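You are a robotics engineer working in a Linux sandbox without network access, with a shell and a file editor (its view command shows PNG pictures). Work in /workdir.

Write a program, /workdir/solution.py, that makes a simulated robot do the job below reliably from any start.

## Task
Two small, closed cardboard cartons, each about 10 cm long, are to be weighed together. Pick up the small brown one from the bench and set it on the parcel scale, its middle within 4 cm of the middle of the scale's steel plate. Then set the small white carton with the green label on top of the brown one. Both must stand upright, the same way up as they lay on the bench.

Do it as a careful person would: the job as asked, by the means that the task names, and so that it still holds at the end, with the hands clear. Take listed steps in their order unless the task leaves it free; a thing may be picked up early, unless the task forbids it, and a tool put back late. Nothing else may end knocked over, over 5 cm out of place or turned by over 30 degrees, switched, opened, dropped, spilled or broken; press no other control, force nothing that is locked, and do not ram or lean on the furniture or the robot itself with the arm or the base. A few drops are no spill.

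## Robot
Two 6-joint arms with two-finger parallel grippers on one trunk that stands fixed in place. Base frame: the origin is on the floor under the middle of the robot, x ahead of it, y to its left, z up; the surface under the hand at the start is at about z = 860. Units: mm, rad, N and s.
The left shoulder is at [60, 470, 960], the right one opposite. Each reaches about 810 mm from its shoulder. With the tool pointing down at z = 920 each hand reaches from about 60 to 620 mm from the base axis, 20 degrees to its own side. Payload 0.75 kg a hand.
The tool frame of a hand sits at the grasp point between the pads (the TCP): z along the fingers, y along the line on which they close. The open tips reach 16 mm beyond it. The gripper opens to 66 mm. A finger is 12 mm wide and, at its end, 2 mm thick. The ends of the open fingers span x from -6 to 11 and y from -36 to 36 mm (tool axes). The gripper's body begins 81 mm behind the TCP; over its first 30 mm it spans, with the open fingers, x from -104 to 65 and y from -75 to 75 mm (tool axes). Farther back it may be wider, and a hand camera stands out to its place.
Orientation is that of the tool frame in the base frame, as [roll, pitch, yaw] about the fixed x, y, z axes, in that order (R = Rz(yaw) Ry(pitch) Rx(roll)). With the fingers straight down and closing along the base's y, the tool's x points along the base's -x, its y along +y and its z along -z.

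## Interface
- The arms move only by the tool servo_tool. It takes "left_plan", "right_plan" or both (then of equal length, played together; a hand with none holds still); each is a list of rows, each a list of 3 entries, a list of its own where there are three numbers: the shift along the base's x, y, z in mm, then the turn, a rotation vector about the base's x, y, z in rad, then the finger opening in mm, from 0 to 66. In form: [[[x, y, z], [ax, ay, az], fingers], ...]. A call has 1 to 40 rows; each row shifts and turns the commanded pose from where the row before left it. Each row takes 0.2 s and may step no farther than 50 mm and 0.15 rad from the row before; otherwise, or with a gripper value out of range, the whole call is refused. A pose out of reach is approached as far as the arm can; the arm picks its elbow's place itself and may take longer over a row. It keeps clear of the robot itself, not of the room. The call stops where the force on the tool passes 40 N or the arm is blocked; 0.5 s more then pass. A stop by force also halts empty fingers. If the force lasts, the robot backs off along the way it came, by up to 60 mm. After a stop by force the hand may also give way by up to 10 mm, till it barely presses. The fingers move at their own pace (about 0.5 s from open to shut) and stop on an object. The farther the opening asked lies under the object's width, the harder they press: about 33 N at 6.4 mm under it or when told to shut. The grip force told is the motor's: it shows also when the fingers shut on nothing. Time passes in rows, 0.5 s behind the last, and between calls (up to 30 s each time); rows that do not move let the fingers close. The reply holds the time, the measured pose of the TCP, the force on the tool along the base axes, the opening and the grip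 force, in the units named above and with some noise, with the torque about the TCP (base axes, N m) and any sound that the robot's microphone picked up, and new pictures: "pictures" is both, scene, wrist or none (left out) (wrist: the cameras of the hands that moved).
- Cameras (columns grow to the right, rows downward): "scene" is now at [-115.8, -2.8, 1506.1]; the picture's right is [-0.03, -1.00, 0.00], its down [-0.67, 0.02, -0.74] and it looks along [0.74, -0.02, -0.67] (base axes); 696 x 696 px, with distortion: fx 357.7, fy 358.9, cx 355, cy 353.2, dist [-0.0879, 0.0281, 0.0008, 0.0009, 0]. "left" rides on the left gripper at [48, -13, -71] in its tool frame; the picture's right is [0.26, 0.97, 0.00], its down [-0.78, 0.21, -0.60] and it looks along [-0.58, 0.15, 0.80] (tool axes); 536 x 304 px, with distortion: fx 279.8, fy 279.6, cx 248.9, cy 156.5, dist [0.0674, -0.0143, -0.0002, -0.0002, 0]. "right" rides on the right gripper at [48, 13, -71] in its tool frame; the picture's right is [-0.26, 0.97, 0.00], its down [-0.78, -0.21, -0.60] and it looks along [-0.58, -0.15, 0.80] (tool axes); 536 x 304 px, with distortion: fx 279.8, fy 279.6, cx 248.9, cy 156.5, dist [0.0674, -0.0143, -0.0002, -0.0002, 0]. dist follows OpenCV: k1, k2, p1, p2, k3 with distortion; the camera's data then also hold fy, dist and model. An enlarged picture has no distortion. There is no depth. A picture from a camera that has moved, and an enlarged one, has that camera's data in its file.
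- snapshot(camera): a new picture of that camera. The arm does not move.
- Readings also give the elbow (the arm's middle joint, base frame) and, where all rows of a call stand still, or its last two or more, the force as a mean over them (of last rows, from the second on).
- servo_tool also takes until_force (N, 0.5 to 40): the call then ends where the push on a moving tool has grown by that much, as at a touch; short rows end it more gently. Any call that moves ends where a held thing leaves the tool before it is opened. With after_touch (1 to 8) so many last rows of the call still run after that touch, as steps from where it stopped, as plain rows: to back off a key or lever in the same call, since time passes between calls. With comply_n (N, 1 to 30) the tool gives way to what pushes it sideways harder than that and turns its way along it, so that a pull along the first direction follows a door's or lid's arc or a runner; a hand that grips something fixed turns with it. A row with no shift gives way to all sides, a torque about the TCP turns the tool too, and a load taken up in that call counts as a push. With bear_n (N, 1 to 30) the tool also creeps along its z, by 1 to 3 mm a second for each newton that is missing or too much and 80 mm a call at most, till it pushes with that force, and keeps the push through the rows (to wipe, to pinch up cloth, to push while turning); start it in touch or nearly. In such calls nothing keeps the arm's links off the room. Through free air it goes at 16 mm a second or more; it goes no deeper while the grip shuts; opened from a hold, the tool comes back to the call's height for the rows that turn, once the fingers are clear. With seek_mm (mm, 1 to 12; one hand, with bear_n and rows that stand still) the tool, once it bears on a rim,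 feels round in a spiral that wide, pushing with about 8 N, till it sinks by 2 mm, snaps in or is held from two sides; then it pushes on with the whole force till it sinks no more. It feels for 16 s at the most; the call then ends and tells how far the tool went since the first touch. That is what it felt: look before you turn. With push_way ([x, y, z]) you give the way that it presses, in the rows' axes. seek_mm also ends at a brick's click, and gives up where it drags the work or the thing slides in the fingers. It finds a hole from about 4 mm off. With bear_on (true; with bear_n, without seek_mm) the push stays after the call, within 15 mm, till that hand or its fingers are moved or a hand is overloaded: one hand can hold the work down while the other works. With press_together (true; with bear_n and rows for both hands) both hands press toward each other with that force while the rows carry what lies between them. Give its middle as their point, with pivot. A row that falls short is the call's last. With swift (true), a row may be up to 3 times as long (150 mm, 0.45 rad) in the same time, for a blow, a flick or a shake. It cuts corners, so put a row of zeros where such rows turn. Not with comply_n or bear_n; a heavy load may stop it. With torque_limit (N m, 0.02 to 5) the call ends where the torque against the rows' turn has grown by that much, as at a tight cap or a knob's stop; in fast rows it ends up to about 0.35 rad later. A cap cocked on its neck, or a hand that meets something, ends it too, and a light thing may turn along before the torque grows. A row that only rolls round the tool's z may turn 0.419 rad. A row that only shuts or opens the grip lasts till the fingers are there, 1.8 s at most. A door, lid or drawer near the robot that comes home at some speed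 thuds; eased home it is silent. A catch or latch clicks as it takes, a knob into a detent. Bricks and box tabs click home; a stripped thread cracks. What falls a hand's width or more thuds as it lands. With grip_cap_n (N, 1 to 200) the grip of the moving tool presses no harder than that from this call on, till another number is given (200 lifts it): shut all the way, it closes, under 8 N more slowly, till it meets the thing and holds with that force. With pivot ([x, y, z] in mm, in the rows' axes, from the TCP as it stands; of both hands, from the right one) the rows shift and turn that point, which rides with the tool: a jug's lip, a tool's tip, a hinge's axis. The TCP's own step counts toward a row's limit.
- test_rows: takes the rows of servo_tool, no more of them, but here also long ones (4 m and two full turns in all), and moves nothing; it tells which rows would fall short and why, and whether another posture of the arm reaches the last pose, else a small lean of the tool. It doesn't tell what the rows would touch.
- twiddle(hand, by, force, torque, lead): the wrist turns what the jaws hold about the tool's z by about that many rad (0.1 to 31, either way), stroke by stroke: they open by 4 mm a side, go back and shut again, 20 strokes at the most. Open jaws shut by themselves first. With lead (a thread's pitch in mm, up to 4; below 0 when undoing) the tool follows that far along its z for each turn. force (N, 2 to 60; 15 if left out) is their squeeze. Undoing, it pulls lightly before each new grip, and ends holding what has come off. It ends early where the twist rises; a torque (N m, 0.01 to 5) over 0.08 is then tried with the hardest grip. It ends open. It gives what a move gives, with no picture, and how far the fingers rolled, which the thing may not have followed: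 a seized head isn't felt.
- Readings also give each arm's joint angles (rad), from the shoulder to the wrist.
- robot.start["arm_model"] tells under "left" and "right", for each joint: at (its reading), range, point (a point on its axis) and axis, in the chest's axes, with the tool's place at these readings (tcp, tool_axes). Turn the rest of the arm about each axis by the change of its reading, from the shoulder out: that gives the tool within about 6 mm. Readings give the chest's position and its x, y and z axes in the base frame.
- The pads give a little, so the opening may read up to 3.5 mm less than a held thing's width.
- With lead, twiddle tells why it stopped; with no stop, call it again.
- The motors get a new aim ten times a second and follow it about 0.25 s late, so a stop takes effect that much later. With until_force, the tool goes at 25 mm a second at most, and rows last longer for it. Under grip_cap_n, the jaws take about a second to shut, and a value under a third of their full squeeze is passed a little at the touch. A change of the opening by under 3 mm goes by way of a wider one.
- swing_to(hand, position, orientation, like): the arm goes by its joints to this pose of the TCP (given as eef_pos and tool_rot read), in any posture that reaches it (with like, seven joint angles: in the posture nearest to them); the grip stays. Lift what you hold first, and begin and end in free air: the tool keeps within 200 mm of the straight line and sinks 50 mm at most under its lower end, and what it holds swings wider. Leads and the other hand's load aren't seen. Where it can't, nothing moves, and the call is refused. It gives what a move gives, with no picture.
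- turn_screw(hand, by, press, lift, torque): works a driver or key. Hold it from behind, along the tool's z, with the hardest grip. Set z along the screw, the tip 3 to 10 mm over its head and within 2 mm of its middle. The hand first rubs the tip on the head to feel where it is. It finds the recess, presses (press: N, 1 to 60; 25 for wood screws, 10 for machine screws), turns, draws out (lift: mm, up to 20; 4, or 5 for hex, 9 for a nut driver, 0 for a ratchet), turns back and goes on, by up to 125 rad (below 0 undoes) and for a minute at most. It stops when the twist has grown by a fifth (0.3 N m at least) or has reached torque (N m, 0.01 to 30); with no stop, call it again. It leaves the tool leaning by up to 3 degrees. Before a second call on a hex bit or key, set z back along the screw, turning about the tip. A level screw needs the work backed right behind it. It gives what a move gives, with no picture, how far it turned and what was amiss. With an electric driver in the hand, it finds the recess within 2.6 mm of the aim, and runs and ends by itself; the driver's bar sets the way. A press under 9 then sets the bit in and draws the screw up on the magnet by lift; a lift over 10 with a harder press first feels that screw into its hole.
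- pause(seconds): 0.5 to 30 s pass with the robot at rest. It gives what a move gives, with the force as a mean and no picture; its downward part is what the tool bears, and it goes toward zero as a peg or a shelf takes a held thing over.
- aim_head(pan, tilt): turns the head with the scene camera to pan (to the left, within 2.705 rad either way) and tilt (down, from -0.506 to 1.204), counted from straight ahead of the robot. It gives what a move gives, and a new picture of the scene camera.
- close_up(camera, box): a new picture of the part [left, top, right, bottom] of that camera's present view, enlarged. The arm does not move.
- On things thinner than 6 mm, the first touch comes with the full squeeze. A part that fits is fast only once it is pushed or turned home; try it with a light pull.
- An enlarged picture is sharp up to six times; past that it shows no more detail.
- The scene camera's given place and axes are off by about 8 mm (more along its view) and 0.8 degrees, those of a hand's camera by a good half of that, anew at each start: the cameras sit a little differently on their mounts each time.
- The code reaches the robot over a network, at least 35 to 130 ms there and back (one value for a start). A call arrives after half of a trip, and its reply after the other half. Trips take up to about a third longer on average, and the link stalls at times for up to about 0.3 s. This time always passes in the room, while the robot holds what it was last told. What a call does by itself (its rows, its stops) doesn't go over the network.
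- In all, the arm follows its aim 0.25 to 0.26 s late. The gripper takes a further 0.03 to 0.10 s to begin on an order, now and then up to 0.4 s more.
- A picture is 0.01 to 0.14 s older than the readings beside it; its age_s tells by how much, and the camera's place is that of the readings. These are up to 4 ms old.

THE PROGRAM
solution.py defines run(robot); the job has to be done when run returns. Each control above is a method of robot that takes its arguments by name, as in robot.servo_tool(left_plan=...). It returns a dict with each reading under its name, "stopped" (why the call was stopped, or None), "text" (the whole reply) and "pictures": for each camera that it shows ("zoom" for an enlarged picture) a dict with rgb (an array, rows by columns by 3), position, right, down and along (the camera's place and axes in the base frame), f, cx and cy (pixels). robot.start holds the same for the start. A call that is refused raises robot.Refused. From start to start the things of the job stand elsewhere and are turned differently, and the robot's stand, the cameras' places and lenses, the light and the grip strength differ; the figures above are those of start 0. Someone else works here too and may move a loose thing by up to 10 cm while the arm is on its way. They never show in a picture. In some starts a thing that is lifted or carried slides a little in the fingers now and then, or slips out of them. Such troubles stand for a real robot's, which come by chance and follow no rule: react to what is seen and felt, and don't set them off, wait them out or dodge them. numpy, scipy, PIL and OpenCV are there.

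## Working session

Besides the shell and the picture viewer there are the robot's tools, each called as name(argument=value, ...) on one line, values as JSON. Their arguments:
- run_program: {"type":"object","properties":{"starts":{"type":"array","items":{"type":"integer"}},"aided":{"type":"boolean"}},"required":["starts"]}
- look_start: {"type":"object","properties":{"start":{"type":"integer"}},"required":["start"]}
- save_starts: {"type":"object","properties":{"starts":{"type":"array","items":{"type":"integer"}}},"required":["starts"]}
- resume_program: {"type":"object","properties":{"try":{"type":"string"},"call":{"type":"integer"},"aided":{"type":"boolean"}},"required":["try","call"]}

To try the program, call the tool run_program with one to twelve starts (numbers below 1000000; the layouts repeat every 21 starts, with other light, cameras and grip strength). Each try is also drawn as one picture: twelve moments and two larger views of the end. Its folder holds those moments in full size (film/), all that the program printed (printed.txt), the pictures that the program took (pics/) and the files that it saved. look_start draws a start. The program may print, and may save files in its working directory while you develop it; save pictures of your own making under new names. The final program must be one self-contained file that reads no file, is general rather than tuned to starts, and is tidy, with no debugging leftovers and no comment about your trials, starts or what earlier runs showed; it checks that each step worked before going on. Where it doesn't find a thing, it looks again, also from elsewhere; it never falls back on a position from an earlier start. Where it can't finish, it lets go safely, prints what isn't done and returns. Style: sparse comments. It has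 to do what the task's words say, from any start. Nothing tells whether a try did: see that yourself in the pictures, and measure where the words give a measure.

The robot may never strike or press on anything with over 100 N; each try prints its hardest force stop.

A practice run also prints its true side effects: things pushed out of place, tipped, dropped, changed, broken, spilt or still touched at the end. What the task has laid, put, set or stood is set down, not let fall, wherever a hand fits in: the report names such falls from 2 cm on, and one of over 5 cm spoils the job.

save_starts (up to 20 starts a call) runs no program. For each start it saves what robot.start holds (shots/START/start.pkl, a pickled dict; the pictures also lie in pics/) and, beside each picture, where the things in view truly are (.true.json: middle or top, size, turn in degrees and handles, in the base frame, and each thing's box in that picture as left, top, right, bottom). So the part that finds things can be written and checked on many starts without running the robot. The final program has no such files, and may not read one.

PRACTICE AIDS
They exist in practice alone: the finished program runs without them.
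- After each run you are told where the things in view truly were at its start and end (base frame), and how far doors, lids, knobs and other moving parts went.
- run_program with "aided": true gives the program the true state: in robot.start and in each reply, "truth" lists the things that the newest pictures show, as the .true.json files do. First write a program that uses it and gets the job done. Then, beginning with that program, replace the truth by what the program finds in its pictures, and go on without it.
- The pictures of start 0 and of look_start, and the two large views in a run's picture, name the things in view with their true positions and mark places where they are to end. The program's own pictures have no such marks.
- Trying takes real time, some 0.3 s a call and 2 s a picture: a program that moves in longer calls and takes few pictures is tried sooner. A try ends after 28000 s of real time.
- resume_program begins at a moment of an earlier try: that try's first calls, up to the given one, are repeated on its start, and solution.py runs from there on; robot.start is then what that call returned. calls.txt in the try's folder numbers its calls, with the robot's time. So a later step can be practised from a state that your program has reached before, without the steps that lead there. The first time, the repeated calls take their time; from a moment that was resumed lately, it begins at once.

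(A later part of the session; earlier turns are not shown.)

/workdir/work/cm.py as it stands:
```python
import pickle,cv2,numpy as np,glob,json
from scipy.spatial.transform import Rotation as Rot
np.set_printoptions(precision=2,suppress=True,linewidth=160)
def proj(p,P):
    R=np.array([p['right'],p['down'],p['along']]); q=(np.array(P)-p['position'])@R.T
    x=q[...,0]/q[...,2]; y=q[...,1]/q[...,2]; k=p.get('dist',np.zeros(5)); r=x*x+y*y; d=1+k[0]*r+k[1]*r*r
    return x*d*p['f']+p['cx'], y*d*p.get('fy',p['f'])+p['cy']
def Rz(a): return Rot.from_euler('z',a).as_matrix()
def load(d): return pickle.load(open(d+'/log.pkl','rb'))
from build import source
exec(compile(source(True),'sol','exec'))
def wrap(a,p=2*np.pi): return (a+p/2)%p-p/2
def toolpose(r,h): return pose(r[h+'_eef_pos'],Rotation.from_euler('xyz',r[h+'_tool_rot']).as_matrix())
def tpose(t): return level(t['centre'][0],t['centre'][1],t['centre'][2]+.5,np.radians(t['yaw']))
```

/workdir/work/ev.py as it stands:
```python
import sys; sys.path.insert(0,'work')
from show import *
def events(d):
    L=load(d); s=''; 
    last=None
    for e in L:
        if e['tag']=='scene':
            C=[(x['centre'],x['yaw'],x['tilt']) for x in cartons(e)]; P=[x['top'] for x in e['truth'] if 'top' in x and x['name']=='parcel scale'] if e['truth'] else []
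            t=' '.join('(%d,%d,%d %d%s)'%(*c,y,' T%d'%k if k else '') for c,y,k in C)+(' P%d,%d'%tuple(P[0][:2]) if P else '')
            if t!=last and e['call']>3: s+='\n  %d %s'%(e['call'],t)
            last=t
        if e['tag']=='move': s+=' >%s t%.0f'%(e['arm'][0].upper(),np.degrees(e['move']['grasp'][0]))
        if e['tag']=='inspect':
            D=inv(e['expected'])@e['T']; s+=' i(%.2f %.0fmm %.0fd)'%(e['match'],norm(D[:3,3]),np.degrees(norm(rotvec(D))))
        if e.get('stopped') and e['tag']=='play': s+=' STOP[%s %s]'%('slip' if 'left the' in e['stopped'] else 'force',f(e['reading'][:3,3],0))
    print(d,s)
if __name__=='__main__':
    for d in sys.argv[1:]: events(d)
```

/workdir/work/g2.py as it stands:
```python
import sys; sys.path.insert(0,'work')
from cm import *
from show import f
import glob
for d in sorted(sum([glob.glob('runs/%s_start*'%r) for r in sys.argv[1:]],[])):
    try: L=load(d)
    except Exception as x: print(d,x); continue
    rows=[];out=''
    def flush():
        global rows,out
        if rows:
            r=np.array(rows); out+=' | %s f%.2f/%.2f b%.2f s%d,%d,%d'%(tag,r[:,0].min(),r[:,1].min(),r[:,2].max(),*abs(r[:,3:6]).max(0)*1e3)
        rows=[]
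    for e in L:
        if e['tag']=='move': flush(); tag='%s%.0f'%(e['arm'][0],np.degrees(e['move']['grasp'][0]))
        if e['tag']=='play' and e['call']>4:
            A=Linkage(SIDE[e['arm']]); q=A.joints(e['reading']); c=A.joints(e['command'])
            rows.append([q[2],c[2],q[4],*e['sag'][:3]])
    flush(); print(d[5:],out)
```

run_program(starts=[1,37,16,39,27], aided=true)

```text
start 1: the program ran to its end; ended at 239 s after 155 calls; force stops 0; side effects: none; picture: runs/021_start1/film.png
truly, at the start (base frame, mm): spares carton middle [454.0, 119.0, 882.0], turned -34.0 degrees; parcel scale top [630.0, -175.0, 916.0], turned -178.0 degrees; spares carton middle [681.0, 149.0, 882.0], turned 12.0 degrees; tare key middle [536.0, -9.0, 900.0], slid to -0.0 (shut 0.0, open 2.0); tape measure middle [450.0, -404.0, 893.0], turned -90.0 degrees; parcel scale middle [629.0, -143.0, 888.0], turned -178.0 degrees; label drawer middle [429.0, -90.0, 723.0], slid to 0.0 (shut 0.0, open 360.0); front carton flap middle [764.0, 250.0, 1038.0], turned to 112.0 degrees (shut 0.0, open 112.0)
truly, at the end (base frame, mm): spares carton middle [641.0, -186.0, 938.0], turned -167.0 degrees; parcel scale top [630.0, -175.0, 916.0], turned -178.0 degrees; spares carton middle [685.0, 145.0, 882.0], turned 12.0 degrees; front carton flap middle [764.0, 250.0, 1038.0], turned to 112.0 degrees (shut 0.0, open 112.0); tare key middle [536.0, -9.0, 900.0], slid to -0.0 (shut 0.0, open 2.0); right carton flap middle [880.0, 99.0, 1031.0], turned to 112.0 degrees (shut 0.0, open 112.0); packing carton middle [880.0, 250.0, 925.0], turned -90.0 degrees; parcel scale middle [629.0, -143.0, 888.0], turned -178.0 degrees; tape measure middle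 [450.0, -404.0, 893.0], turned -90.0 degrees; left carton flap middle [880.0, 401.0, 1031.0], turned to 112.0 degrees (shut 0.0, open 112.0); back carton flap middle [996.0, 250.0, 1038.0], turned to 112.0 degrees (shut 0.0, open 112.0); label drawer middle [429.0, -90.0, 723.0], slid to 0.0 (shut 0.0, open 360.0); tape drawer middle [429.0, -570.0, 723.0], slid to 0.0 (shut 0.0, open 360.0)
truly, parts that move: tare key slides from 0 (shut) to 2 (open) mm: -0 at the start, -0 to -0 on the way, -0 at the end; label drawer slides from 0 (shut) to 360 (open) mm: 0 at the start, 0 to 0 on the way, 0 at the end; front carton flap turns from 0 (shut) to 112 (open) degrees: 112 at the start, 112 to 112 on the way, 112 at the end; tape drawer slides from 0 (shut) to 360 (open) mm: 0 at the start, 0 to 0 on the way, 0 at the end; right carton flap turns from 0 (shut) to 112 (open) degrees: 112 at the start, 112 to 112 on the way, 112 at the end; left carton flap turns from 0 (shut) to 112 (open) degrees: 112 at the start, 112 to 112 on the way, 112 at the end; back carton flap turns from 0 (shut) to 112 (open) degrees: 112 at the start, 112 to 112 on the way, 112 at the end
SABOTAGE ['white', None, None, 'quit']
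The left arm takes the brown carton to a free spot.
The right arm takes the brown carton to its goal.
The left arm takes the white carton to a free spot.
Not done: the white carton doesn't stand on the brown one (quit).
cpu 72 calls 155

start 37: the program ran to its end; ended at 216 s after 142 calls; force stops 0; side effects: none; picture: runs/021_start37/film.png
truly, at the start (base frame, mm): spares carton middle [244.0, 182.0, 882.0], turned -125.0 degrees; parcel scale top [397.0, -113.0, 916.0], turned -94.0 degrees; spares carton middle [423.0, 269.0, 882.0], turned 177.0 degrees; parcel scale middle [365.0, -110.0, 888.0], turned -94.0 degrees; tare key middle [222.0, -189.0, 900.0], slid to -0.0 (shut 0.0, open 2.0); label drawer middle [379.0, 10.0, 723.0], slid to 0.0 (shut 0.0, open 360.0); tape measure middle [275.0, -350.0, 893.0], turned -90.0 degrees
truly, at the end (base frame, mm): spares carton middle [404.0, -108.0, 938.0], turned -79.0 degrees; parcel scale top [397.0, -113.0, 916.0], turned -95.0 degrees; spares carton middle [416.0, -103.0, 983.0], turned 101.0 degrees; tape measure middle [275.0, -350.0, 893.0], turned -90.0 degrees; tare key middle [222.0, -189.0, 900.0], slid to -0.0 (shut 0.0, open 2.0); tape drawer middle [379.0, -470.0, 723.0], slid to 0.0 (shut 0.0, open 360.0); marker pen middle [540.0, -680.0, 869.0], turned -75.0 degrees; packing slip middle [580.0, -410.0, 860.0]
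truly, parts that move: tare key slides from 0 (shut) to 2 (open) mm: -0 at the start, -0 to -0 on the way, -0 at the end; label drawer slides from 0 (shut) to 360 (open) mm: 0 at the start, 0 to 0 on the way, 0 at the end; tape drawer slides from 0 (shut) to 360 (open) mm: 0 at the start, 0 to 0 on the way, 0 at the end; front carton flap turns from 0 (shut) to 112 (open) degrees: 112 at the start, 112 to 112 on the way, 112 at the end; right carton flap turns from 0 (shut) to 112 (open) degrees: 112 at the start, 112 to 112 on the way, 112 at the end
SABOTAGE []
The right arm takes the brown carton to its goal.
The left arm takes the white carton to a free spot.
The left arm takes the white carton to its goal.
Done: the white carton stands on the brown one, on the scale.
cpu 54 calls 142

start 16: the program ran to its end; ended at 212 s after 139 calls; force stops 0; side effects: none; picture: runs/021_start16/film.png
truly, at the start (base frame, mm): spares carton middle [244.0, 182.0, 882.0], turned -125.0 degrees; parcel scale top [397.0, -113.0, 916.0], turned -94.0 degrees; spares carton middle [423.0, 269.0, 882.0], turned 177.0 degrees; parcel scale middle [365.0, -110.0, 888.0], turned -94.0 degrees; tare key middle [222.0, -189.0, 900.0], slid to -0.0 (shut 0.0, open 2.0); label drawer middle [379.0, 10.0, 723.0], slid to 0.0 (shut 0.0, open 360.0); tape measure middle [275.0, -350.0, 893.0], turned -90.0 degrees; front carton flap middle [714.0, 350.0, 1038.0], turned to 112.0 degrees (shut 0.0, open 112.0)
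truly, at the end (base frame, mm): spares carton middle [405.0, -112.0, 938.0], turned -79.0 degrees; parcel scale top [397.0, -113.0, 916.0], turned -95.0 degrees; spares carton middle [418.0, -108.0, 983.0], turned 102.0 degrees; tape measure middle [275.0, -350.0, 893.0], turned -90.0 degrees; tare key middle [222.0, -189.0, 900.0], slid to -0.0 (shut 0.0, open 2.0); tape drawer middle [379.0, -470.0, 723.0], slid to 0.0 (shut 0.0, open 360.0); marker pen middle [540.0, -680.0, 869.0], turned -75.0 degrees; packing slip middle [580.0, -410.0, 860.0]
truly, parts that move: tare key slides from 0 (shut) to 2 (open) mm: -0 at the start, -0 to -0 on the way, -0 at the end; label drawer slides from 0 (shut) to 360 (open) mm: 0 at the start, 0 to 0 on the way, 0 at the end; front carton flap turns from 0 (shut) to 112 (open) degrees: 112 at the start, 112 to 112 on the way, 112 at the end; tape drawer slides from 0 (shut) to 360 (open) mm: 0 at the start, 0 to 0 on the way, 0 at the end; right carton flap turns from 0 (shut) to 112 (open) degrees: 112 at the start, 112 to 112 on the way, 112 at the end
SABOTAGE []
The right arm takes the brown carton to its goal.
The left arm takes the white carton to a free spot.
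The left arm takes the white carton to its goal.
Done: the white carton stands on the brown one, on the scale.
cpu 56 calls 139

start 39: the program ran to its end; ended at 191 s after 134 calls; force stops 0; side effects: none; picture: runs/021_start39/film.png
truly, at the start (base frame, mm): spares carton middle [423.0, 241.0, 882.0], turned -58.0 degrees; parcel scale top [487.0, -38.0, 916.0], turned 80.0 degrees; spares carton middle [630.0, 205.0, 882.0], turned -154.0 degrees; parcel scale middle [519.0, -44.0, 888.0], turned 80.0 degrees; front carton flap middle [714.0, 350.0, 1038.0], turned to 112.0 degrees (shut 0.0, open 112.0); label drawer middle [379.0, 10.0, 723.0], slid to 0.0 (shut 0.0, open 360.0); tape measure middle [464.0, -350.0, 893.0], turned -90.0 degrees; tare key middle [668.0, 22.0, 900.0], slid to -0.0 (shut 0.0, open 2.0)
truly, at the end (base frame, mm): spares carton middle [490.0, -35.0, 938.0], turned -145.0 degrees; spares carton middle [488.0, -38.0, 983.0], turned 125.0 degrees; tape measure middle [464.0, -350.0, 893.0], turned -90.0 degrees; tape drawer middle [378.0, -470.0, 723.0], slid to 0.0 (shut 0.0, open 360.0); marker pen middle [540.0, -680.0, 869.0], turned -75.0 degrees; packing slip middle [580.0, -410.0, 860.0]
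truly, parts that move: front carton flap turns from 0 (shut) to 112 (open) degrees: 112 at the start, 112 to 112 on the way, 112 at the end; label drawer slides from 0 (shut) to 360 (open) mm: 0 at the start, 0 to 0 on the way, 0 at the end; tare key slides from 0 (shut) to 2 (open) mm: -0 at the start, -0 to -0 on the way, -0 at the end; tape drawer slides from 0 (shut) to 360 (open) mm: 0 at the start, 0 to 0 on the way, 0 at the end; right carton flap turns from 0 (shut) to 112 (open) degrees: 112 at the start, 112 to 112 on the way, 112 at the end; left carton flap turns from 0 (shut) to 112 (open) degrees: 112 at the start, 112 to 112 on the way, 112 at the end; back carton flap turns from 0 (shut) to 112 (open) degrees: 112 at the start, 112 to 112 on the way, 112 at the end
SABOTAGE []
The left arm takes the brown carton to a free spot.
The right arm takes the brown carton to its goal.
The left arm takes the white carton to its goal.
Done: the white carton stands on the brown one, on the scale.
cpu 46 calls 134

start 27: the program ran to its end; ended at 639 s after 424 calls; force stops 6, the hardest at 40 N; side effects: none; picture: runs/021_start27/film.png
truly, at the start (base frame, mm): spares carton middle [371.0, 272.0, 882.0], turned 94.0 degrees; parcel scale top [524.0, -117.0, 916.0], turned -95.0 degrees; spares carton middle [622.0, 250.0, 882.0], turned -92.0 degrees; tare key middle [349.0, -192.0, 900.0], slid to -0.0 (shut 0.0, open 2.0); parcel scale middle [492.0, -114.0, 888.0], turned -95.0 degrees; label drawer middle [379.0, 10.0, 723.0], slid to 0.0 (shut 0.0, open 360.0); tape measure middle [357.0, -350.0, 893.0], turned -90.0 degrees; front carton flap middle [714.0, 350.0, 1038.0], turned to 112.0 degrees (shut 0.0, open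 112.0)
truly, at the end (base frame, mm): spares carton middle [531.0, -112.0, 938.0], turned 84.0 degrees; parcel scale top [524.0, -117.0, 916.0], turned -95.0 degrees; spares carton middle [537.0, -110.0, 983.0], turned 84.0 degrees; tape measure middle [357.0, -350.0, 893.0], turned -90.0 degrees; tape drawer middle [378.0, -470.0, 723.0], slid to 0.0 (shut 0.0, open 360.0); tare key middle [349.0, -192.0, 900.0], slid to -0.0 (shut 0.0, open 2.0); marker pen middle [540.0, -680.0, 869.0], turned -75.0 degrees; packing slip middle [580.0, -410.0, 860.0]
truly, parts that move: tare key slides from 0 (shut) to 2 (open) mm: -0 at the start, -0 to -0 on the way, -0 at the end; label drawer slides from 0 (shut) to 360 (open) mm: 0 at the start, 0 to 0 on the way, 0 at the end; front carton flap turns from 0 (shut) to 112 (open) degrees: 112 at the start, 112 to 112 on the way, 112 at the end; tape drawer slides from 0 (shut) to 360 (open) mm: 0 at the start, 0 to 0 on the way, 0 at the end; right carton flap turns from 0 (shut) to 112 (open) degrees: 112 at the start, 112 to 112 on the way, 112 at the end; left carton flap turns from 0 (shut) to 112 (open) degrees: 112 at the start, 112 to 112 on the way, 112 at the end; back carton flap turns from 0 (shut) to 112 (open) degrees: 112 at the start, 112 to 112 on the way, 112 at the end
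SABOTAGE []
The left arm takes the brown carton to a free spot.
The left arm stopped in row 4 (left hand): the held thing left the tool; the commanded pose is now the measured one
The brown carton slipped out.
The left arm takes the brown carton to a free spot.
The left arm stopped in row 9 (left hand): the held thing left the tool; the commanded pose is now the measured one
The brown carton slipped out.
The left arm takes the brown carton to a free spot.
The left arm stopped in row 8 (left hand): the held thing left the tool; the commanded pose is now the measured one
The brown carton slipped out.
The left arm takes the brown carton to a free spot.
The right arm takes the brown carton to its goal.
The left arm takes the white carton to a free spot.
The left arm stopped in row 8 (left hand): the held thing left the tool; the commanded pose is now the measured one
The white carton slipped out.
The left arm takes the white carton to a free spot.
The left arm stopped in row 4 (left hand): the force on the tool passed its limit at 40 N (the readings are from after the stop); the commanded pose is now the measured one
The left arm takes the white carton to a free spot.
The white carton slipped out.
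The left arm stopped in row 3 (left hand): the force on the tool passed its limit at 40 N (the readings are from after the stop); the commanded pose is now the measured one
The left arm stopped in row 3 (left hand): the force on the tool passed its limit at 40 N (the readings are from after the stop); the commanded pose is now the measured one
The left arm takes the white carton to a free spot.
The fingers don't get round the white carton.
The left arm takes the white carton to a free spot.
The left arm stopped in row 1 (left hand): the force on the tool passed its limit at 40 N (the readings are from after the stop); the commanded pose is now the measured one
The left arm stopped in row 1 (left hand): the force on the tool passed its limit at 40 N (the readings are from after the stop); the commanded pose is now the measured one
The left arm takes the white carton to a free spot.
The left arm stopped in row 1 (left hand): the force on the tool passed its limit at 40 N (the readings are from after the stop); the commanded pose is now the measured one
The left arm takes the white carton to a free spot.
The right arm takes the white carton to its goal.
Done: the white carton stands on the brown one, on the scale.
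cpu 137 calls 424
```

```bash
cd /workdir && python work/ev.py runs/021_start27 | sed 's/ i(0.00 0mm 0d)//g' | cut -c1-220; python work/show.py runs/021_start27 move,found,blocked 170 400 | grep -v brown | cut -c1-150
```

```text
runs/021_start27  >L t0 i(0.99 1mm 1d) STOP[slip [372 274 934]]
  33 (370,274,882 96) (622,250,882 -92) P524,-117 >L t0 i(0.99 0mm 0d) STOP[slip [338 185 924]]
  62 (366,261,882 95) (622,250,882 -92) P524,-117 >L t0 i(0.99 1mm 1d) STOP[slip [338 178 923]]
  93 (365,251,882 93) (622,250,882 -92) P524,-117 >L t0 i(0.99 1mm 1d) i(0.99 0mm 0d)
  133 (321,145,882 74) (622,250,882 -92) P524,-117 >R t40 i(0.82 4mm 0d) i(0.83 0mm 0d) i(0.88 2mm 0d) i(0.90 1mm 0d)
  177 (531,-113,938 84) (622,250,882 -92) P524,-117 >L t35 i(0.85 1mm 0d) STOP[slip [621 251 946]]
  206 (531,-113,938 84) (626,244,882 -93) P524,-117 >L t20 STOP[force [620 257 963]] >L t-20 STOP[force [619 260 1000]] STOP[force [621 257 1018]]
  253 (531,-113,938 84) (633,242,882 -94) P524,-117 >L t-20
  279 (531,-113,938 84) (636,241,882 -94) P524,-117 >L t5 STOP[force [625 259 936]] STOP[force [624 259 948]] >L t40 STOP[force [633 262 939]] >L t-30 i(0.98 2mm 1d) i(0.99 0mm 0d) i(0.98 0mm 0d) i(0.98 0mm 0d) i(0.98 0m
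  376 (531,-113,938 84) (324,140,882 72) P524,-117 >R t40 i(0.84 5mm 1d) i(0.97 32mm 1d) i(0.97 0mm 0d) i(0.98 0mm 0d)
  420 (531,-112,938 84) (537,-110,983 84) P524,-117
180 found white m1.00 [623 254 882] up[0.01 0.02 1.00] err[1 4 0] raw[-0 3 1] 0.1
180 move left c21.1 t35 s0 d18 l0.1 from[623 252 882] to[320 150 882] -105
208 found white m1.00 [626 248 882] up[0.01 0.02 1.00] err[0 4 0] raw[-2 3 2] -0.5
209 move left c22.4 t20 s0 d18 l0.1 from[626 248 882] to[320 150 882] -105
221 found white m1.00 [626 248 882] up[0.01 0.02 1.00] err[-0 4 0] raw[-2 3 2] -0.3
222 move left c22.0 t-20 s0 d18 l-0.1 from[626 248 882] to[320 150 882] -105
255 found white m1.00 [633 245 882] up[0.01 0.02 1.00] err[-0 3 0] raw[-2 3 1] 0.3
256 move left c22.7 t-20 s0 d18 l-0.1 from[633 245 882] to[320 150 882] -105
272 blocked {'note': '(np.float64(-11.571088480049639), Grasp(tilt=np.float64(-0.3490658503988659), shift=np.float64(-7.105427357601002e-15), depth=np
281 found white m1.00 [635 244 882] up[0.01 0.02 1.00] err[-1 3 0] raw[-2 3 1] 0.2
282 move left c24.4 t5 s0 d18 l0.1 from[632 245 882] to[320 150 882] -105
308 found white m1.00 [636 244 882] up[0.01 0.02 1.00] err[0 3 0] raw[-1 3 1] 0.2
309 move left c26.3 t40 s0 d18 l0.1 from[633 245 882] to[320 150 882] -120
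327 found white m1.00 [637 245 882] up[0.01 0.02 1.00] err[1 4 0] raw[-1 3 2] 0.1
328 move left c29.4 t-30 s0 d18 l-0.1 from[634 246 882] to[320 150 882] 75
378 found white m1.00 [324 140 882] up[-0.02 -0.03 1.00] err[0 -0 0] raw[-2 -1 4] 0.2
379 move right c3.3 t40 s0 d18 l0.0 from[324 141 882] to[532 -110 984] 85
```

View /workdir/runs/021_start27/film.png

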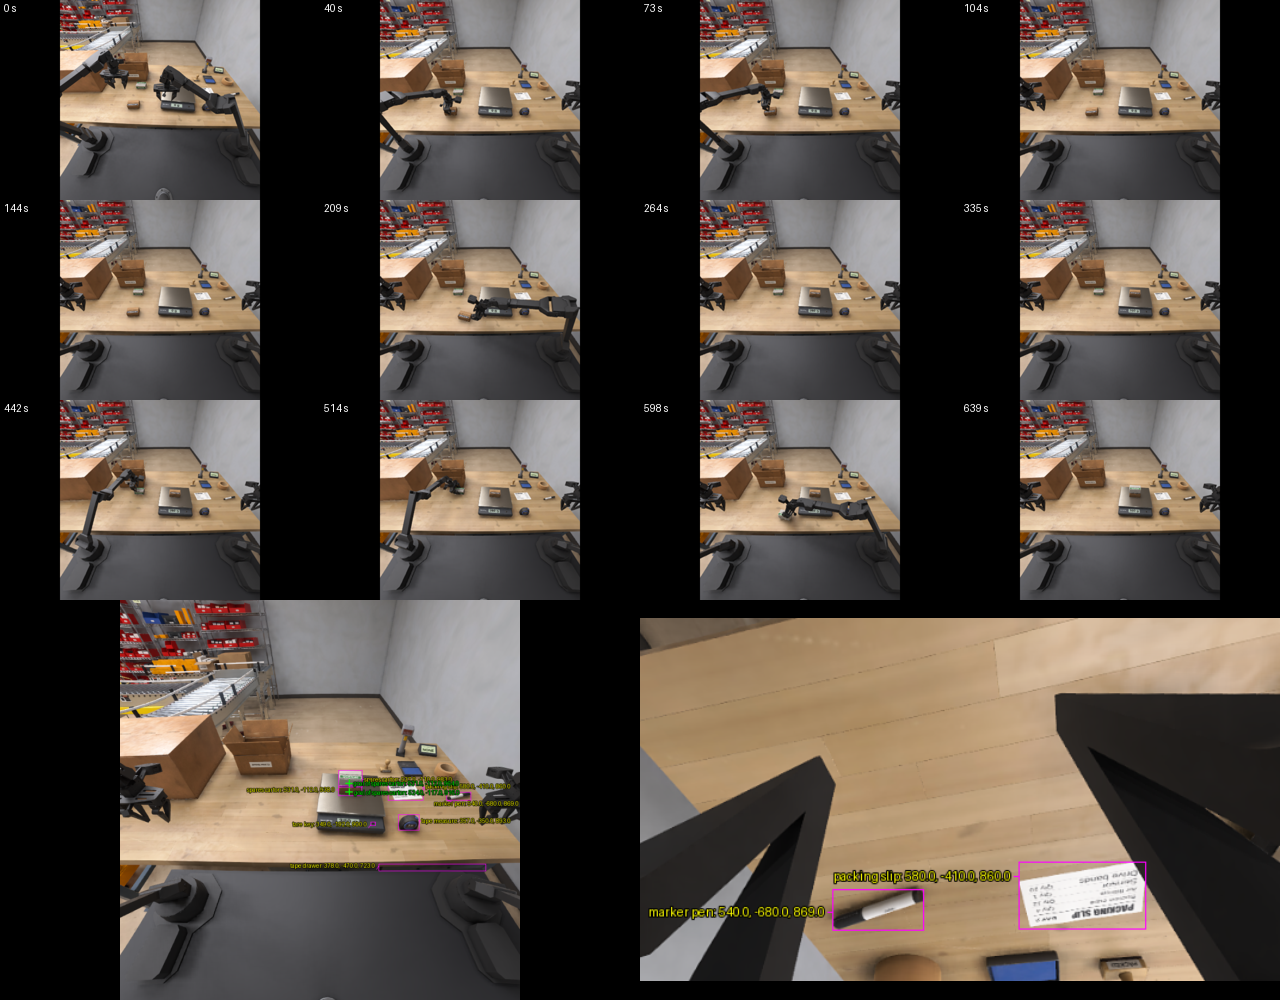

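```bash
cd /workdir && python work/show.py runs/021_start27 play,move,sight,miss,blocked 180 275 | cut -c1-150
```

```text
180 move left c21.1 t35 s0 d18 l0.1 from[623 252 882] to[320 150 882] -105
181 play l z[627.3 342.5 963.9] lag[-1.4 -10.6 8.1] s-+--+-[17 0 34][1.0 0.7 1.4 1.2] F[-32 -1 -6] g66.0 
182 sight m0.94 d[2.0 3.4 8.5] rot[-0.5 -2.3 -0.8] true[622 250 882]
183 play l z[624.3 277.2 960.2] lag[-0.5 -0.4 0.7] s-+--+-[-10 3 -12][1.0 0.8 1.2 1.2] F[-34 5 -6] g66.0 
184 sight m0.99 d[0.2 -1.0 -1.1] rot[0.3 0.4 -0.1] true[622 250 882]
184 miss [1.0 -0.1 -1.3] c30
185 play l z[624.6 271.1 946.6] lag[-0.1 0.5 1.3] s-+++-+[-10 6 -25][1.0 0.8 1.0 1.2] F[-18 2 -1] g66.0 
186 sight m0.99 d[0.2 -0.4 -0.5] rot[-0.2 -0.0 0.0] true[622 250 882]
186 miss [0.6 -0.1 1.4] c18
187 play l z[624.6 267.8 938.1] lag[-0.0 0.5 -0.8] s-++--+[-10 8 -29][1.0 0.8 1.0 1.2] F[8 -1 7] g66.0 
188 sight m0.99 d[0.2 0.0 -0.2] rot[0.0 0.1 -0.0] true[622 250 882]
188 miss [-1.0 -0.2 -0.1] c8
189 play l z[624.3 265.6 932.3] lag[0.2 0.4 -2.4] s--+--+[-10 4 -21][1.0 0.9 1.0 1.2] F[37 -4 2] g66.0 
190 play l z[623.8 262.9 922.8] lag[0.7 0.8 -0.3] s-++--+[-9 2 -15][1.0 0.9 1.0 1.2] F[-6 2 2] g66.0 
191 play l z[623.3 261.3 912.1] lag[1.2 0.1 3.1] s-++--+[-8 1 -5][1.0 0.9 1.0 1.2] F[11 -1 6] g66.0 
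192 play l z[623.9 259.4 907.8] lag[0.5 -0.3 -0.0] s-++--+[-9 1 -10][1.0 0.9 1.0 1.2] F[7 -1 6] g66.0 
193 play l z[623.6 255.2 900.4] lag[0.8 1.6 0.0] s-++--+[-11 3 -16][1.0 0.9 1.0 1.2] F[3 0 5] g66.0 
194 play l z[623.6 254.9 893.6] lag[0.7 -0.5 -0.6] s-++--+[-10 4 -15][1.0 0.9 1.0 1.2] F[8 0 6] g66.0 
197 play l z[622.8 253.3 933.1] lag[1.5 1.1 3.9] s---++-[-10 4 -18][1.0 0.9 1.0 1.2] F[-3 -1 -10] g58.5 
198 play l z[621.4 251.3 945.5] lag[-116.8 -9.6 -9.4] s--+--+[-11 8 -29][1.0 0.9 1.1 1.2] F[-23 3 -6] g0.0 stopped in row 8 (left hand): the held thin
200 play l z[621.9 251.3 959.9] lag[-0.6 1.5 -9.6] s+-o++-[-11 8 -29][1.0 0.9 1.1 1.2] F[-10 1 -9] g65.9 
201 play l z[621.4 251.6 961.8] lag[-0.3 4.0 -3.0] s+-+---[-7 -2 5][1.0 0.9 1.1 1.2] F[38 -7 4] g65.9 
202 play l z[621.1 258.1 970.3] lag[-0.2 0.2 -2.9] s+---+-[-1 -7 20][1.0 0.9 1.1 0.9] F[-6 0 -9] g65.9 
203 play l z[620.3 260.4 977.0] lag[0.4 0.7 -1.0] s+--++-[-1 -13 30][1.0 0.9 1.1 0.9] F[-2 -0 -8] g65.9 
204 play l z[620.0 269.7 1006.6] lag[-1.4 0.1 -4.0] s+---+-[1 -19 38][1.0 0.9 1.1 0.9] F[-5 -0 -10] g65.9 
205 play l z[223.5 517.6 1083.2] lag[6.5 2.4 -3.2] s++-++-[0 -29 62][1.0 0.9 1.1 0.9] F[-6 -3 -10] g65.9 
209 move left c22.4 t20 s0 d18 l0.1 from[626 248 882] to[320 150 882] -105
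210 play l z[633.6 309.4 963.9] lag[-5.3 -12.1 8.1] s-+--+-[24 -8 59][1.0 0.9 1.1 0.9] F[-36 5 -9] g65.9 
211 sight m0.98 d[0.1 1.1 4.8] rot[0.2 -0.5 0.1] true[626 244 882]
212 play l z[619.6 256.7 962.7] lag[-0.5 0.5 -1.2] s--++--[-1 -18 47][1.0 0.9 0.9 0.9] F[-15 3 -5] g65.9 stopped in row 4 (left hand): the force on th
213 play l z[618.7 256.7 960.9] lag[0.4 0.9 6.7] soo-o+-[-1 -18 47][1.0 0.9 0.9 0.9] F[33 -8 6] g65.9 
214 play l z[616.6 258.0 971.4] lag[1.7 1.2 5.0] s+--++-[-1 -9 28][1.0 0.9 0.9 0.9] F[-4 0 -9] g65.9 
215 play l z[616.7 260.5 982.2] lag[0.8 0.4 3.0] s++-++-[-0 -10 18][1.0 0.9 1.0 0.9] F[-19 3 -5] g65.9 
216 play l z[615.4 261.6 994.2] lag[0.5 0.8 -2.1] s+---+-[-0 -5 7][1.0 0.9 0.7 0.9] F[-1 -1 -8] g65.9 
217 play l z[615.4 262.1 995.9] lag[0.5 0.3 -3.8] s++--+-[0 -3 3][0.9 0.9 0.8 0.9] F[-25 6 -6] g65.9 
218 play l z[229.1 520.4 1093.3] lag[0.9 -0.4 -13.3] s++-++-[3 -0 -2][0.9 0.9 0.6 0.9] F[-6 -4 -12] g65.9 
222 move left c22.0 t-20 s0 d18 l-0.1 from[626 248 882] to[320 150 882] -105
223 play l z[625.5 264.1 960.4] lag[-4.6 -9.3 11.6] s-+-++-[19 4 43][0.9 0.9 0.9 0.9] F[-4 3 2] g65.9 
224 sight m0.99 d[-0.2 -1.7 2.7] rot[-1.7 -1.6 -0.6] true[626 244 882]
225 play l z[620.1 262.7 991.7] lag[-2.1 -3.3 -35.8] s+-++-+[5 -119 120][0.9 0.9 0.6 0.9] F[35 -9 7] g65.9 
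226 sight m0.99 d[-1.7 0.6 -2.2] rot[0.6 -0.9 0.3] true[626 244 882]
226 miss [7.3 -9.2 -37.2] c30
227 play l z[613.0 257.7 952.3] lag[2.6 -0.9 -10.5] s--++-+[1 -66 120][0.9 0.9 0.6 0.8] F[28 -6 5] g65.9 
228 sight m0.99 d[3.4 -0.5 -0.3] rot[-0.1 0.2 0.2] true[626 244 882]
228 miss [2.4 5.2 -9.7] c18
229 play l z[618.0 255.6 931.8] lag[2.0 -0.9 -0.3] s-+--+-[2 -50 102][0.9 0.9 0.6 0.9] F[-29 9 -4] g65.9 
230 play l z[619.0 255.1 931.2] lag[1.0 -0.4 0.3] s-+--+-[3 -44 92][0.9 0.9 0.7 0.9] F[-31 9 -6] g65.9 
231 play l z[620.2 254.6 931.1] lag[-0.2 0.1 0.4] s-+--+-[2 -41 85][0.9 0.9 0.8 0.9] F[-31 9 -6] g65.9 
232 sight m0.99 d[1.6 -0.1 0.8] rot[-0.1 0.1 0.1] true[626 244 882]
232 miss [0.1 1.4 1.4] c8
233 play l z[621.6 254.4 931.5] lag[0.1 0.2 0.8] s++--+-[2 -40 85][0.9 0.9 0.8 0.9] F[-32 7 -5] g65.9 
234 sight m0.99 d[-0.1 -0.1 0.4] rot[0.0 -0.0 -0.0] true[626 244 882]
234 miss [-0.2 -0.2 1.0] c8
235 play l z[623.8 253.0 927.3] lag[-1.4 0.4 -2.3] s-+++-+[1 -45 90][0.9 0.9 0.8 0.9] F[7 -1 6] g65.9 
236 play l z[622.5 251.6 917.5] lag[0.5 0.5 0.1] s-+++-+[-1 -45 96][0.9 0.9 0.8 0.9] F[1 0 5] g65.3 
237 play l z[623.4 250.8 910.6] lag[0.3 0.1 -0.4] s-+++-+[-1 -41 91][0.9 0.9 0.8 0.9] F[8 -2 7] g65.3 
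238 play l z[622.6 248.4 897.2] lag[1.7 1.2 5.6] s-++--+[-3 -38 85][0.9 0.9 0.8 0.9] F[-31 8 -2] g65.3 
239 play l z[624.0 247.9 894.7] lag[1.0 0.5 0.8] s--+--+[-2 -47 94][0.9 0.9 0.8 0.9] F[34 -8 0] g65.5 
240 play l z[625.7 246.5 888.9] lag[-0.1 0.7 -0.8] s-+---+[-1 -43 89][0.9 0.9 0.8 0.9] F[-18 5 1] g65.5 
243 play l z[626.3 245.2 931.2] lag[-0.7 2.0 0.9] s+--++-[-1 -40 84][0.9 0.9 0.8 0.9] F[3 -1 -7] g0.0 
245 play l z[624.5 246.8 935.3] lag[0.7 1.2 1.7] s+-+++-[0 -48 101][0.9 0.9 0.9 0.9] F[12 -4 -4] g66.1 
246 play l z[625.2 248.2 945.4] lag[-0.8 1.2 0.4] s+--++-[1 -57 115][0.9 0.9 0.9 0.9] F[-6 1 -9] g66.1 
247 play l z[626.1 252.2 955.5] lag[-2.5 -1.3 -0.8] s+-+++-[3 -67 120][0.9 0.9 1.0 0.9] F[19 -5 -2] g66.1 
248 play l z[624.7 252.4 965.5] lag[-1.9 -0.0 -2.0] s---++-[2 -67 120][0.9 0.9 1.0 0.9] F[-3 1 -10] g66.1 
249 play l z[623.2 253.8 996.4] lag[-2.9 3.1 -5.4] s++-++-[-1 -68 120][0.9 0.9 1.1 0.9] F[-30 7 -9] g66.1 
250 play l z[619.0 259.6 1000.5] lag[-389.0 260.4 79.5] s++-+++[1 -82 120][0.9 0.9 0.8 0.9] F[-33 9 -11] g66.1 stopped in row 3 (left hand): the force
251 play l z[620.7 257.4 1018.3] lag[-15.9 5.8 22.2] so--o+-[1 -82 120][0.9 0.9 0.8 0.9] F[5 -2 6] g66.1 stopped in row 3 (left hand): the force on th
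252 play l z[225.5 515.9 1057.9] lag[4.5 4.1 22.1] s++-+-+[1 -82 120][0.9 0.9 0.8 0.9] F[-8 -5 -8] g66.1 
256 move left c22.7 t-20 s0 d18 l-0.1 from[633 245 882] to[320 150 882] -105
257 play l z[628.7 246.5 960.7] lag[0.5 5.2 11.3] s-+-++-[-12 -15 17][0.9 1.0 1.0 0.9] F[-36 10 -7] g66.1 
258 sight m0.99 d[-2.2 -0.1 1.3] rot[0.2 -0.4 -0.5] true[633 242 882]
259 play l z[627.2 256.0 960.2] lag[-3.0 1.1 -5.4] s+-+--+[-1 -25 -11][0.9 1.1 0.7 0.9] F[38 -10 5] g66.1 
260 sight m0.99 d[0.1 0.1 -0.7] rot[0.2 -0.1 0.2] true[633 242 882]
260 miss [2.4 -3.4 -4.9] c30
261 play l z[626.4 255.1 943.3] lag[-1.1 -0.4 -1.2] s-++--+[0 -32 17][0.9 1.1 0.7 0.7] F[8 -2 7] g66.1 
262 sight m0.99 d[1.8 -0.4 0.0] rot[-0.3 -0.1 0.1] true[633 242 882]
262 miss [-0.1 0.2 -0.3] c18
263 play l z[627.2 253.1 930.7] lag[0.6 -0.3 1.4] s-++--+[-2 -27 14][0.9 1.1 0.7 0.9] F[9 -1 7] g66.1 
264 sight m0.99 d[0.8 -0.0 0.1] rot[-0.1 0.2 0.1] true[633 242 882]
264 miss [-0.6 1.9 1.9] c8
265 play l z[627.3 251.9 927.9] lag[1.4 0.9 4.3] s++--+-[-0 -20 2][0.9 1.0 0.7 1.0] F[-32 7 -5] g66.1 
266 play l z[629.6 252.5 933.7] lag[-0.9 0.3 -1.5] s+-+--+[1 -25 4][0.9 1.0 0.7 1.0] F[-10 2 -9] g66.1 
267 play l z[629.1 253.2 932.5] lag[-0.4 -0.4 -0.3] s--++-+[1 -36 26][0.9 1.0 0.7 1.0] F[36 -9 3] g66.1 
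268 sight m0.99 d[-0.3 -0.2 0.1] rot[-0.1 0.1 -0.0] true[633 242 882]
268 miss [-0.4 -0.1 -0.7] c8
269 play l z[627.2 250.3 924.4] lag[2.1 1.1 0.4] s-++--+[-2 -36 26][0.9 1.0 0.7 0.8] F[9 -2 7] g66.1 
270 play l z[628.6 249.2 918.8] lag[1.4 0.8 -1.4] s-+--++[-1 -23 3][0.9 1.0 0.7 0.8] F[-30 9 -3] g66.0 
271 play l z[632.5 248.6 917.4] lag[-1.9 0.0 -7.4] s-++--+[0 -23 2][0.9 1.0 0.7 0.8] F[5 -1 9] g66.1 
272 play l z[632.6 248.7 917.4] lag[-0.1 -0.1 0.0] soooooo[-2 -25 2][0.9 1.0 0.7 0.8] F[-15 4 -5] g66.1 
272 blocked {'note': '(np.float64(-11.571088480049639), Grasp(tilt=np.float64(-0.3490658503988659), shift=np.float64(-7.105427357601002e-15), depth=np
273 play l z[632.3 248.5 924.1] lag[-0.3 1.0 -1.8] so-o++-[-1 -28 8][0.9 1.0 0.7 0.8] F[35 -9 1] g66.1 
274 play l z[629.2 250.2 928.9] lag[1.9 1.0 2.2] s+--++-[-2 -23 1][1.0 1.0 0.7 0.8] F[-4 -1 -9] g66.1 
275 play l z[629.6 251.7 939.5] lag[0.5 1.1 0.4] s+--++-[-2 -22 -6][0.9 1.0 0.9 0.8] F[-4 -0 -9] g66.1 
```

```bash
cd /workdir && python work/g2.py 021 | tail -5; python work/show.py runs/021_start27 play,move,sight,miss,blocked 282 350 | cut -c1-150
```

```text
282 move left c24.4 t5 s0 d18 l0.1 from[632 245 882] to[320 150 882] -105
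283 play l z[622.8 275.7 965.3] lag[-2.9 -1.8 6.7] s-+---+[-1 -15 8][1.0 1.0 1.2 0.8] F[-34 10 -9] g66.1 
284 sight m0.99 d[-0.2 0.8 -1.0] rot[1.2 1.6 -0.1] true[636 241 882]
285 play l z[619.6 260.5 954.5] lag[-0.4 0.4 0.9] s-++--+[-5 -54 58][1.0 1.0 0.8 0.8] F[9 -2 8] g66.1 
286 sight m0.99 d[0.1 0.3 0.2] rot[0.1 0.2 0.2] true[636 241 882]
286 miss [1.8 -9.5 0.4] c30
287 play l z[622.6 258.0 946.4] lag[-0.6 1.5 -2.7] s++----[-3 -52 56][1.0 1.0 0.8 0.9] F[2 -1 5] g66.1 
288 sight m0.99 d[0.2 -0.2 0.3] rot[-0.0 0.2 0.0] true[636 241 882]
288 miss [0.3 -7.6 -3.1] c18
289 play l z[625.3 257.5 935.5] lag[-1.2 0.7 -1.5] s++-+--[-1 -44 42][1.0 0.9 0.8 0.9] F[7 -3 6] g66.1 
290 play l z[623.9 258.8 933.5] lag[0.2 -0.6 0.5] s+-++--[-2 -46 48][1.0 0.8 0.6 0.9] F[37 -11 4] g66.1 
291 sight m0.99 d[0.5 0.4 -0.1] rot[-0.0 0.0 -0.0] true[636 241 882]
291 miss [2.0 -7.9 -1.6] c8
292 play l z[623.9 259.8 931.9] lag[0.3 -1.0 2.0] s++---+[-1 -46 52][1.0 0.8 0.6 0.6] F[-21 7 -2] g66.1 
293 sight m0.99 d[-0.1 -0.2 0.1] rot[-0.1 0.2 0.0] true[636 241 882]
293 miss [3.2 -8.2 0.9] c8
294 play l z[624.0 259.9 931.8] lag[-0.2 -1.1 2.2] s++--++[0 -43 38][1.0 0.9 0.6 0.6] F[-25 7 -5] g66.1 
295 sight m0.99 d[0.0 0.0 0.1] rot[0.0 0.0 0.0] true[636 241 882]
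295 miss [3.3 -8.2 0.9] c8
296 play l z[624.5 258.7 935.3] lag[-0.8 0.2 -1.2] s++--++[0 -38 25][1.0 0.9 0.6 0.6] F[-24 7 -4] g66.1 
297 sight m0.99 d[0.1 -0.1 -0.0] rot[-0.0 -0.1 -0.0] true[636 241 882]
297 miss [1.8 -7.4 -2.2] c8
298 play l z[625.8 258.8 935.7] lag[-1.8 -0.1 -1.7] s--++--[-1 -39 29][1.0 0.8 0.6 0.6] F[37 -10 5] g66.1 
299 play l z[625.3 258.6 936.0] lag[-1.3 0.1 -2.0] s--++--[-3 -44 42][1.0 0.8 0.6 0.6] F[-29 9 -7] g66.1 stopped in row 1 (left hand): the force on th
300 play l z[623.5 259.0 948.4] lag[-0.4 0.6 -7.4] so-+ooo[-3 -44 42][1.0 0.8 0.6 0.6] F[-34 9 -9] g66.1 stopped in row 1 (left hand): the force on th
301 play l z[621.0 259.9 939.9] lag[-0.5 1.0 10.0] s++-o++[-3 -44 42][1.0 0.8 0.6 0.6] F[16 -5 1] g66.1 
302 play l z[617.7 263.2 961.5] lag[0.1 -1.0 -2.7] s+--++-[-0 -22 13][1.0 0.8 0.6 0.6] F[18 -7 -0] g66.1 
303 play l z[616.4 263.8 968.8] lag[-0.8 -0.5 -3.1] s+--++-[-2 -19 10][0.9 0.8 0.6 0.6] F[6 -2 -6] g66.1 
304 play l z[615.6 263.3 968.2] lag[0.0 -0.0 -2.5] s++--++[-0 -15 9][0.9 0.8 0.7 0.6] F[-12 2 -1] g66.1 
305 play l z[226.8 518.6 1086.6] lag[3.2 1.4 -6.6] s++--+-[-2 -11 4][0.9 0.8 0.7 0.6] F[-8 -3 -11] g66.1 
309 move left c26.3 t40 s0 d18 l0.1 from[633 245 882] to[320 150 882] -120
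310 play l z[640.5 335.9 959.9] lag[-2.1 -11.1 12.1] s-+--+-[22 -3 22][0.9 1.0 0.9 0.6] F[-34 1 -6] g66.1 
311 sight m0.92 d[3.6 2.1 8.1] rot[-0.4 0.3 -0.3] true[636 241 882]
312 play l z[630.5 274.5 957.4] lag[-0.7 -2.1 2.8] s-+--+-[2 5 -32][0.9 0.9 0.9 0.6] F[-36 4 -5] g66.1 
313 sight m0.98 d[-0.5 -0.7 -0.9] rot[0.4 0.4 -0.2] true[636 241 882]
313 miss [4.1 -9.0 -0.5] c30
314 play l z[631.5 266.4 948.8] lag[-1.2 0.5 -1.2] s-+-+-+[-1 3 -40][0.9 1.0 0.7 0.6] F[-29 4 -2] g66.1 
315 sight m0.98 d[0.4 -0.2 -0.6] rot[-0.2 0.0 0.0] true[636 241 882]
315 miss [-1.0 -7.8 -1.1] c18
316 play l z[633.1 263.9 938.8] lag[-0.7 -0.8 -1.8] s-+---+[0 8 -52][0.9 1.0 0.7 0.6] F[-26 4 -1] g66.1 
317 sight m0.98 d[0.1 0.5 0.5] rot[0.2 0.3 0.1] true[636 241 882]
317 miss [-0.1 -6.2 -1.5] c8
318 play l z[633.1 262.5 939.1] lag[-1.5 1.0 -1.6] s--+--+[-1 7 -47][0.9 1.0 0.6 0.6] F[2 -0 0] g66.1 stopped in row 1 (left hand): the force on the t
319 play l z[632.2 264.4 947.3] lag[-0.1 -0.1 -3.5] s+-+o+-[-1 7 -47][0.9 1.0 0.6 0.6] F[1 -0 -8] g66.1 
320 play l z[631.8 267.0 958.2] lag[-1.3 0.6 -6.0] s+-++--[0 -1 -14][1.0 1.0 0.6 0.6] F[38 -6 1] g66.1 
321 play l z[627.4 271.8 962.8] lag[1.3 -0.9 -2.1] s+-+++-[-0 -0 1][1.0 1.0 0.6 0.6] F[0 0 -5] g66.1 
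322 play l z[626.7 273.8 965.9] lag[0.6 -0.3 1.4] s+-++++[0 -8 9][0.8 1.0 0.6 0.6] F[1 -1 -7] g66.1 
323 play l z[627.1 274.1 967.1] lag[0.2 -0.6 0.2] s+-++-+[-0 -14 24][0.8 1.0 0.6 0.6] F[10 -1 -3] g66.1 
324 play l z[226.3 517.4 1088.2] lag[3.7 2.6 -8.2] s++-++-[-1 -14 27][0.8 1.0 0.6 0.6] F[-8 -4 -11] g66.1 
328 move left c29.4 t-30 s0 d18 l-0.1 from[634 246 882] to[320 150 882] 75
329 play l z[635.5 276.5 960.4] lag[-4.9 -12.8 11.6] s-+--+-[25 -8 52][0.8 1.1 0.8 0.6] F[-31 6 -6] g66.1 
330 sight m0.99 d[3.4 -1.5 4.4] rot[-0.0 -1.6 -0.6] true[636 241 882]
331 play l z[635.6 262.1 976.7] lag[-5.7 -1.2 -19.6] s--++-+[5 -95 120][0.8 1.0 0.6 0.6] F[38 -7 7] g66.1 
332 sight m0.99 d[-0.4 -0.7 -1.3] rot[-0.7 -0.7 0.2] true[636 241 882]
332 miss [8.4 -9.2 -18.3] c30
333 play l z[632.2 261.1 944.1] lag[-2.9 -2.9 -0.5] s--+--+[1 -79 120][0.8 1.0 0.6 0.6] F[30 -5 4] g66.1 
334 sight m0.99 d[2.8 -0.6 -0.6] rot[-0.5 -0.5 0.4] true[636 241 882]
334 miss [-2.0 -0.6 -2.5] c18
335 play l z[633.9 256.8 932.4] lag[-1.6 -1.3 0.4] s-++--+[-2 -84 120][0.8 1.0 0.6 0.6] F[7 -1 6] g66.1 
336 play l z[633.1 254.8 931.6] lag[-0.8 0.7 1.2] s-+--+-[-4 -82 115][0.8 1.0 0.6 0.8] F[-15 4 -1] g66.1 
337 sight m0.99 d[1.1 -0.2 0.3] rot[-0.1 -0.1 0.1] true[636 241 882]
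337 miss [-0.1 0.3 1.8] c8
338 play l z[632.9 254.3 926.2] lag[0.1 -0.7 -0.6] s-++--+[-2 -79 107][0.8 1.0 0.6 0.8] F[7 -0 6] g66.1 
339 play l z[634.4 252.9 917.3] lag[-0.6 -1.1 1.1] s-++--+[-3 -78 106][0.8 1.0 0.6 0.8] F[4 0 6] g66.1 
340 play l z[634.9 250.1 911.6] lag[-0.3 -0.2 -0.5] s-++--+[-4 -81 109][0.8 1.0 0.6 0.8] F[8 -1 7] g66.1 
341 play l z[635.5 247.1 906.8] lag[-0.1 0.9 -2.9] s-++--+[-4 -84 113][0.8 1.0 0.6 0.8] F[8 0 7] g66.1 
342 play l z[637.0 246.7 899.1] lag[-0.8 -0.6 -2.4] s-++--+[-1 -84 114][0.8 1.0 0.6 0.8] F[8 -1 6] g66.1 
343 play l z[636.0 245.1 888.0] lag[0.9 -0.9 1.5] s-++--+[-2 -80 111][0.8 1.0 0.6 0.8] F[-10 3 4] g66.1 
346 play l z[636.5 242.6 925.8] lag[0.4 1.6 7.7] s---++-[-2 -81 112][0.8 1.0 0.6 0.8] F[-4 1 -10] g60.6 
347 play l z[513.0 207.0 929.4] lag[6.3 -1.1 3.4] s--+-++[-2 -84 116][0.9 1.0 0.9 0.8] F[23 -7 -4] g60.6 
349 play l z[444.8 177.8 927.5] lag[0.8 1.9 4.5] s--++++[4 -56 73][1.0 1.0 0.9 0.8] F[22 -10 -2] g60.5 Traceback (most recent call last):
  File "/workdir/work/g2.py", line 15, in <module>
    if e['tag']=='move': flush(); tag='%s%.0f'%(e['arm'][0],np.degrees(e['move']['grasp'][0]))
                         ~~~~~^^
  File "/workdir/work/g2.py", line 12, in flush
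    r=np.array(rows); out+=' | %s f%.2f/%.2f b%.2f s%d,%d,%d'%(tag,r[:,0].min(),r[:,1].min(),r[:,2].max(),*abs(r[:,3:6]).max(0)*1e3)
                                                               ^^^
NameError: name 'tag' is not defined
```

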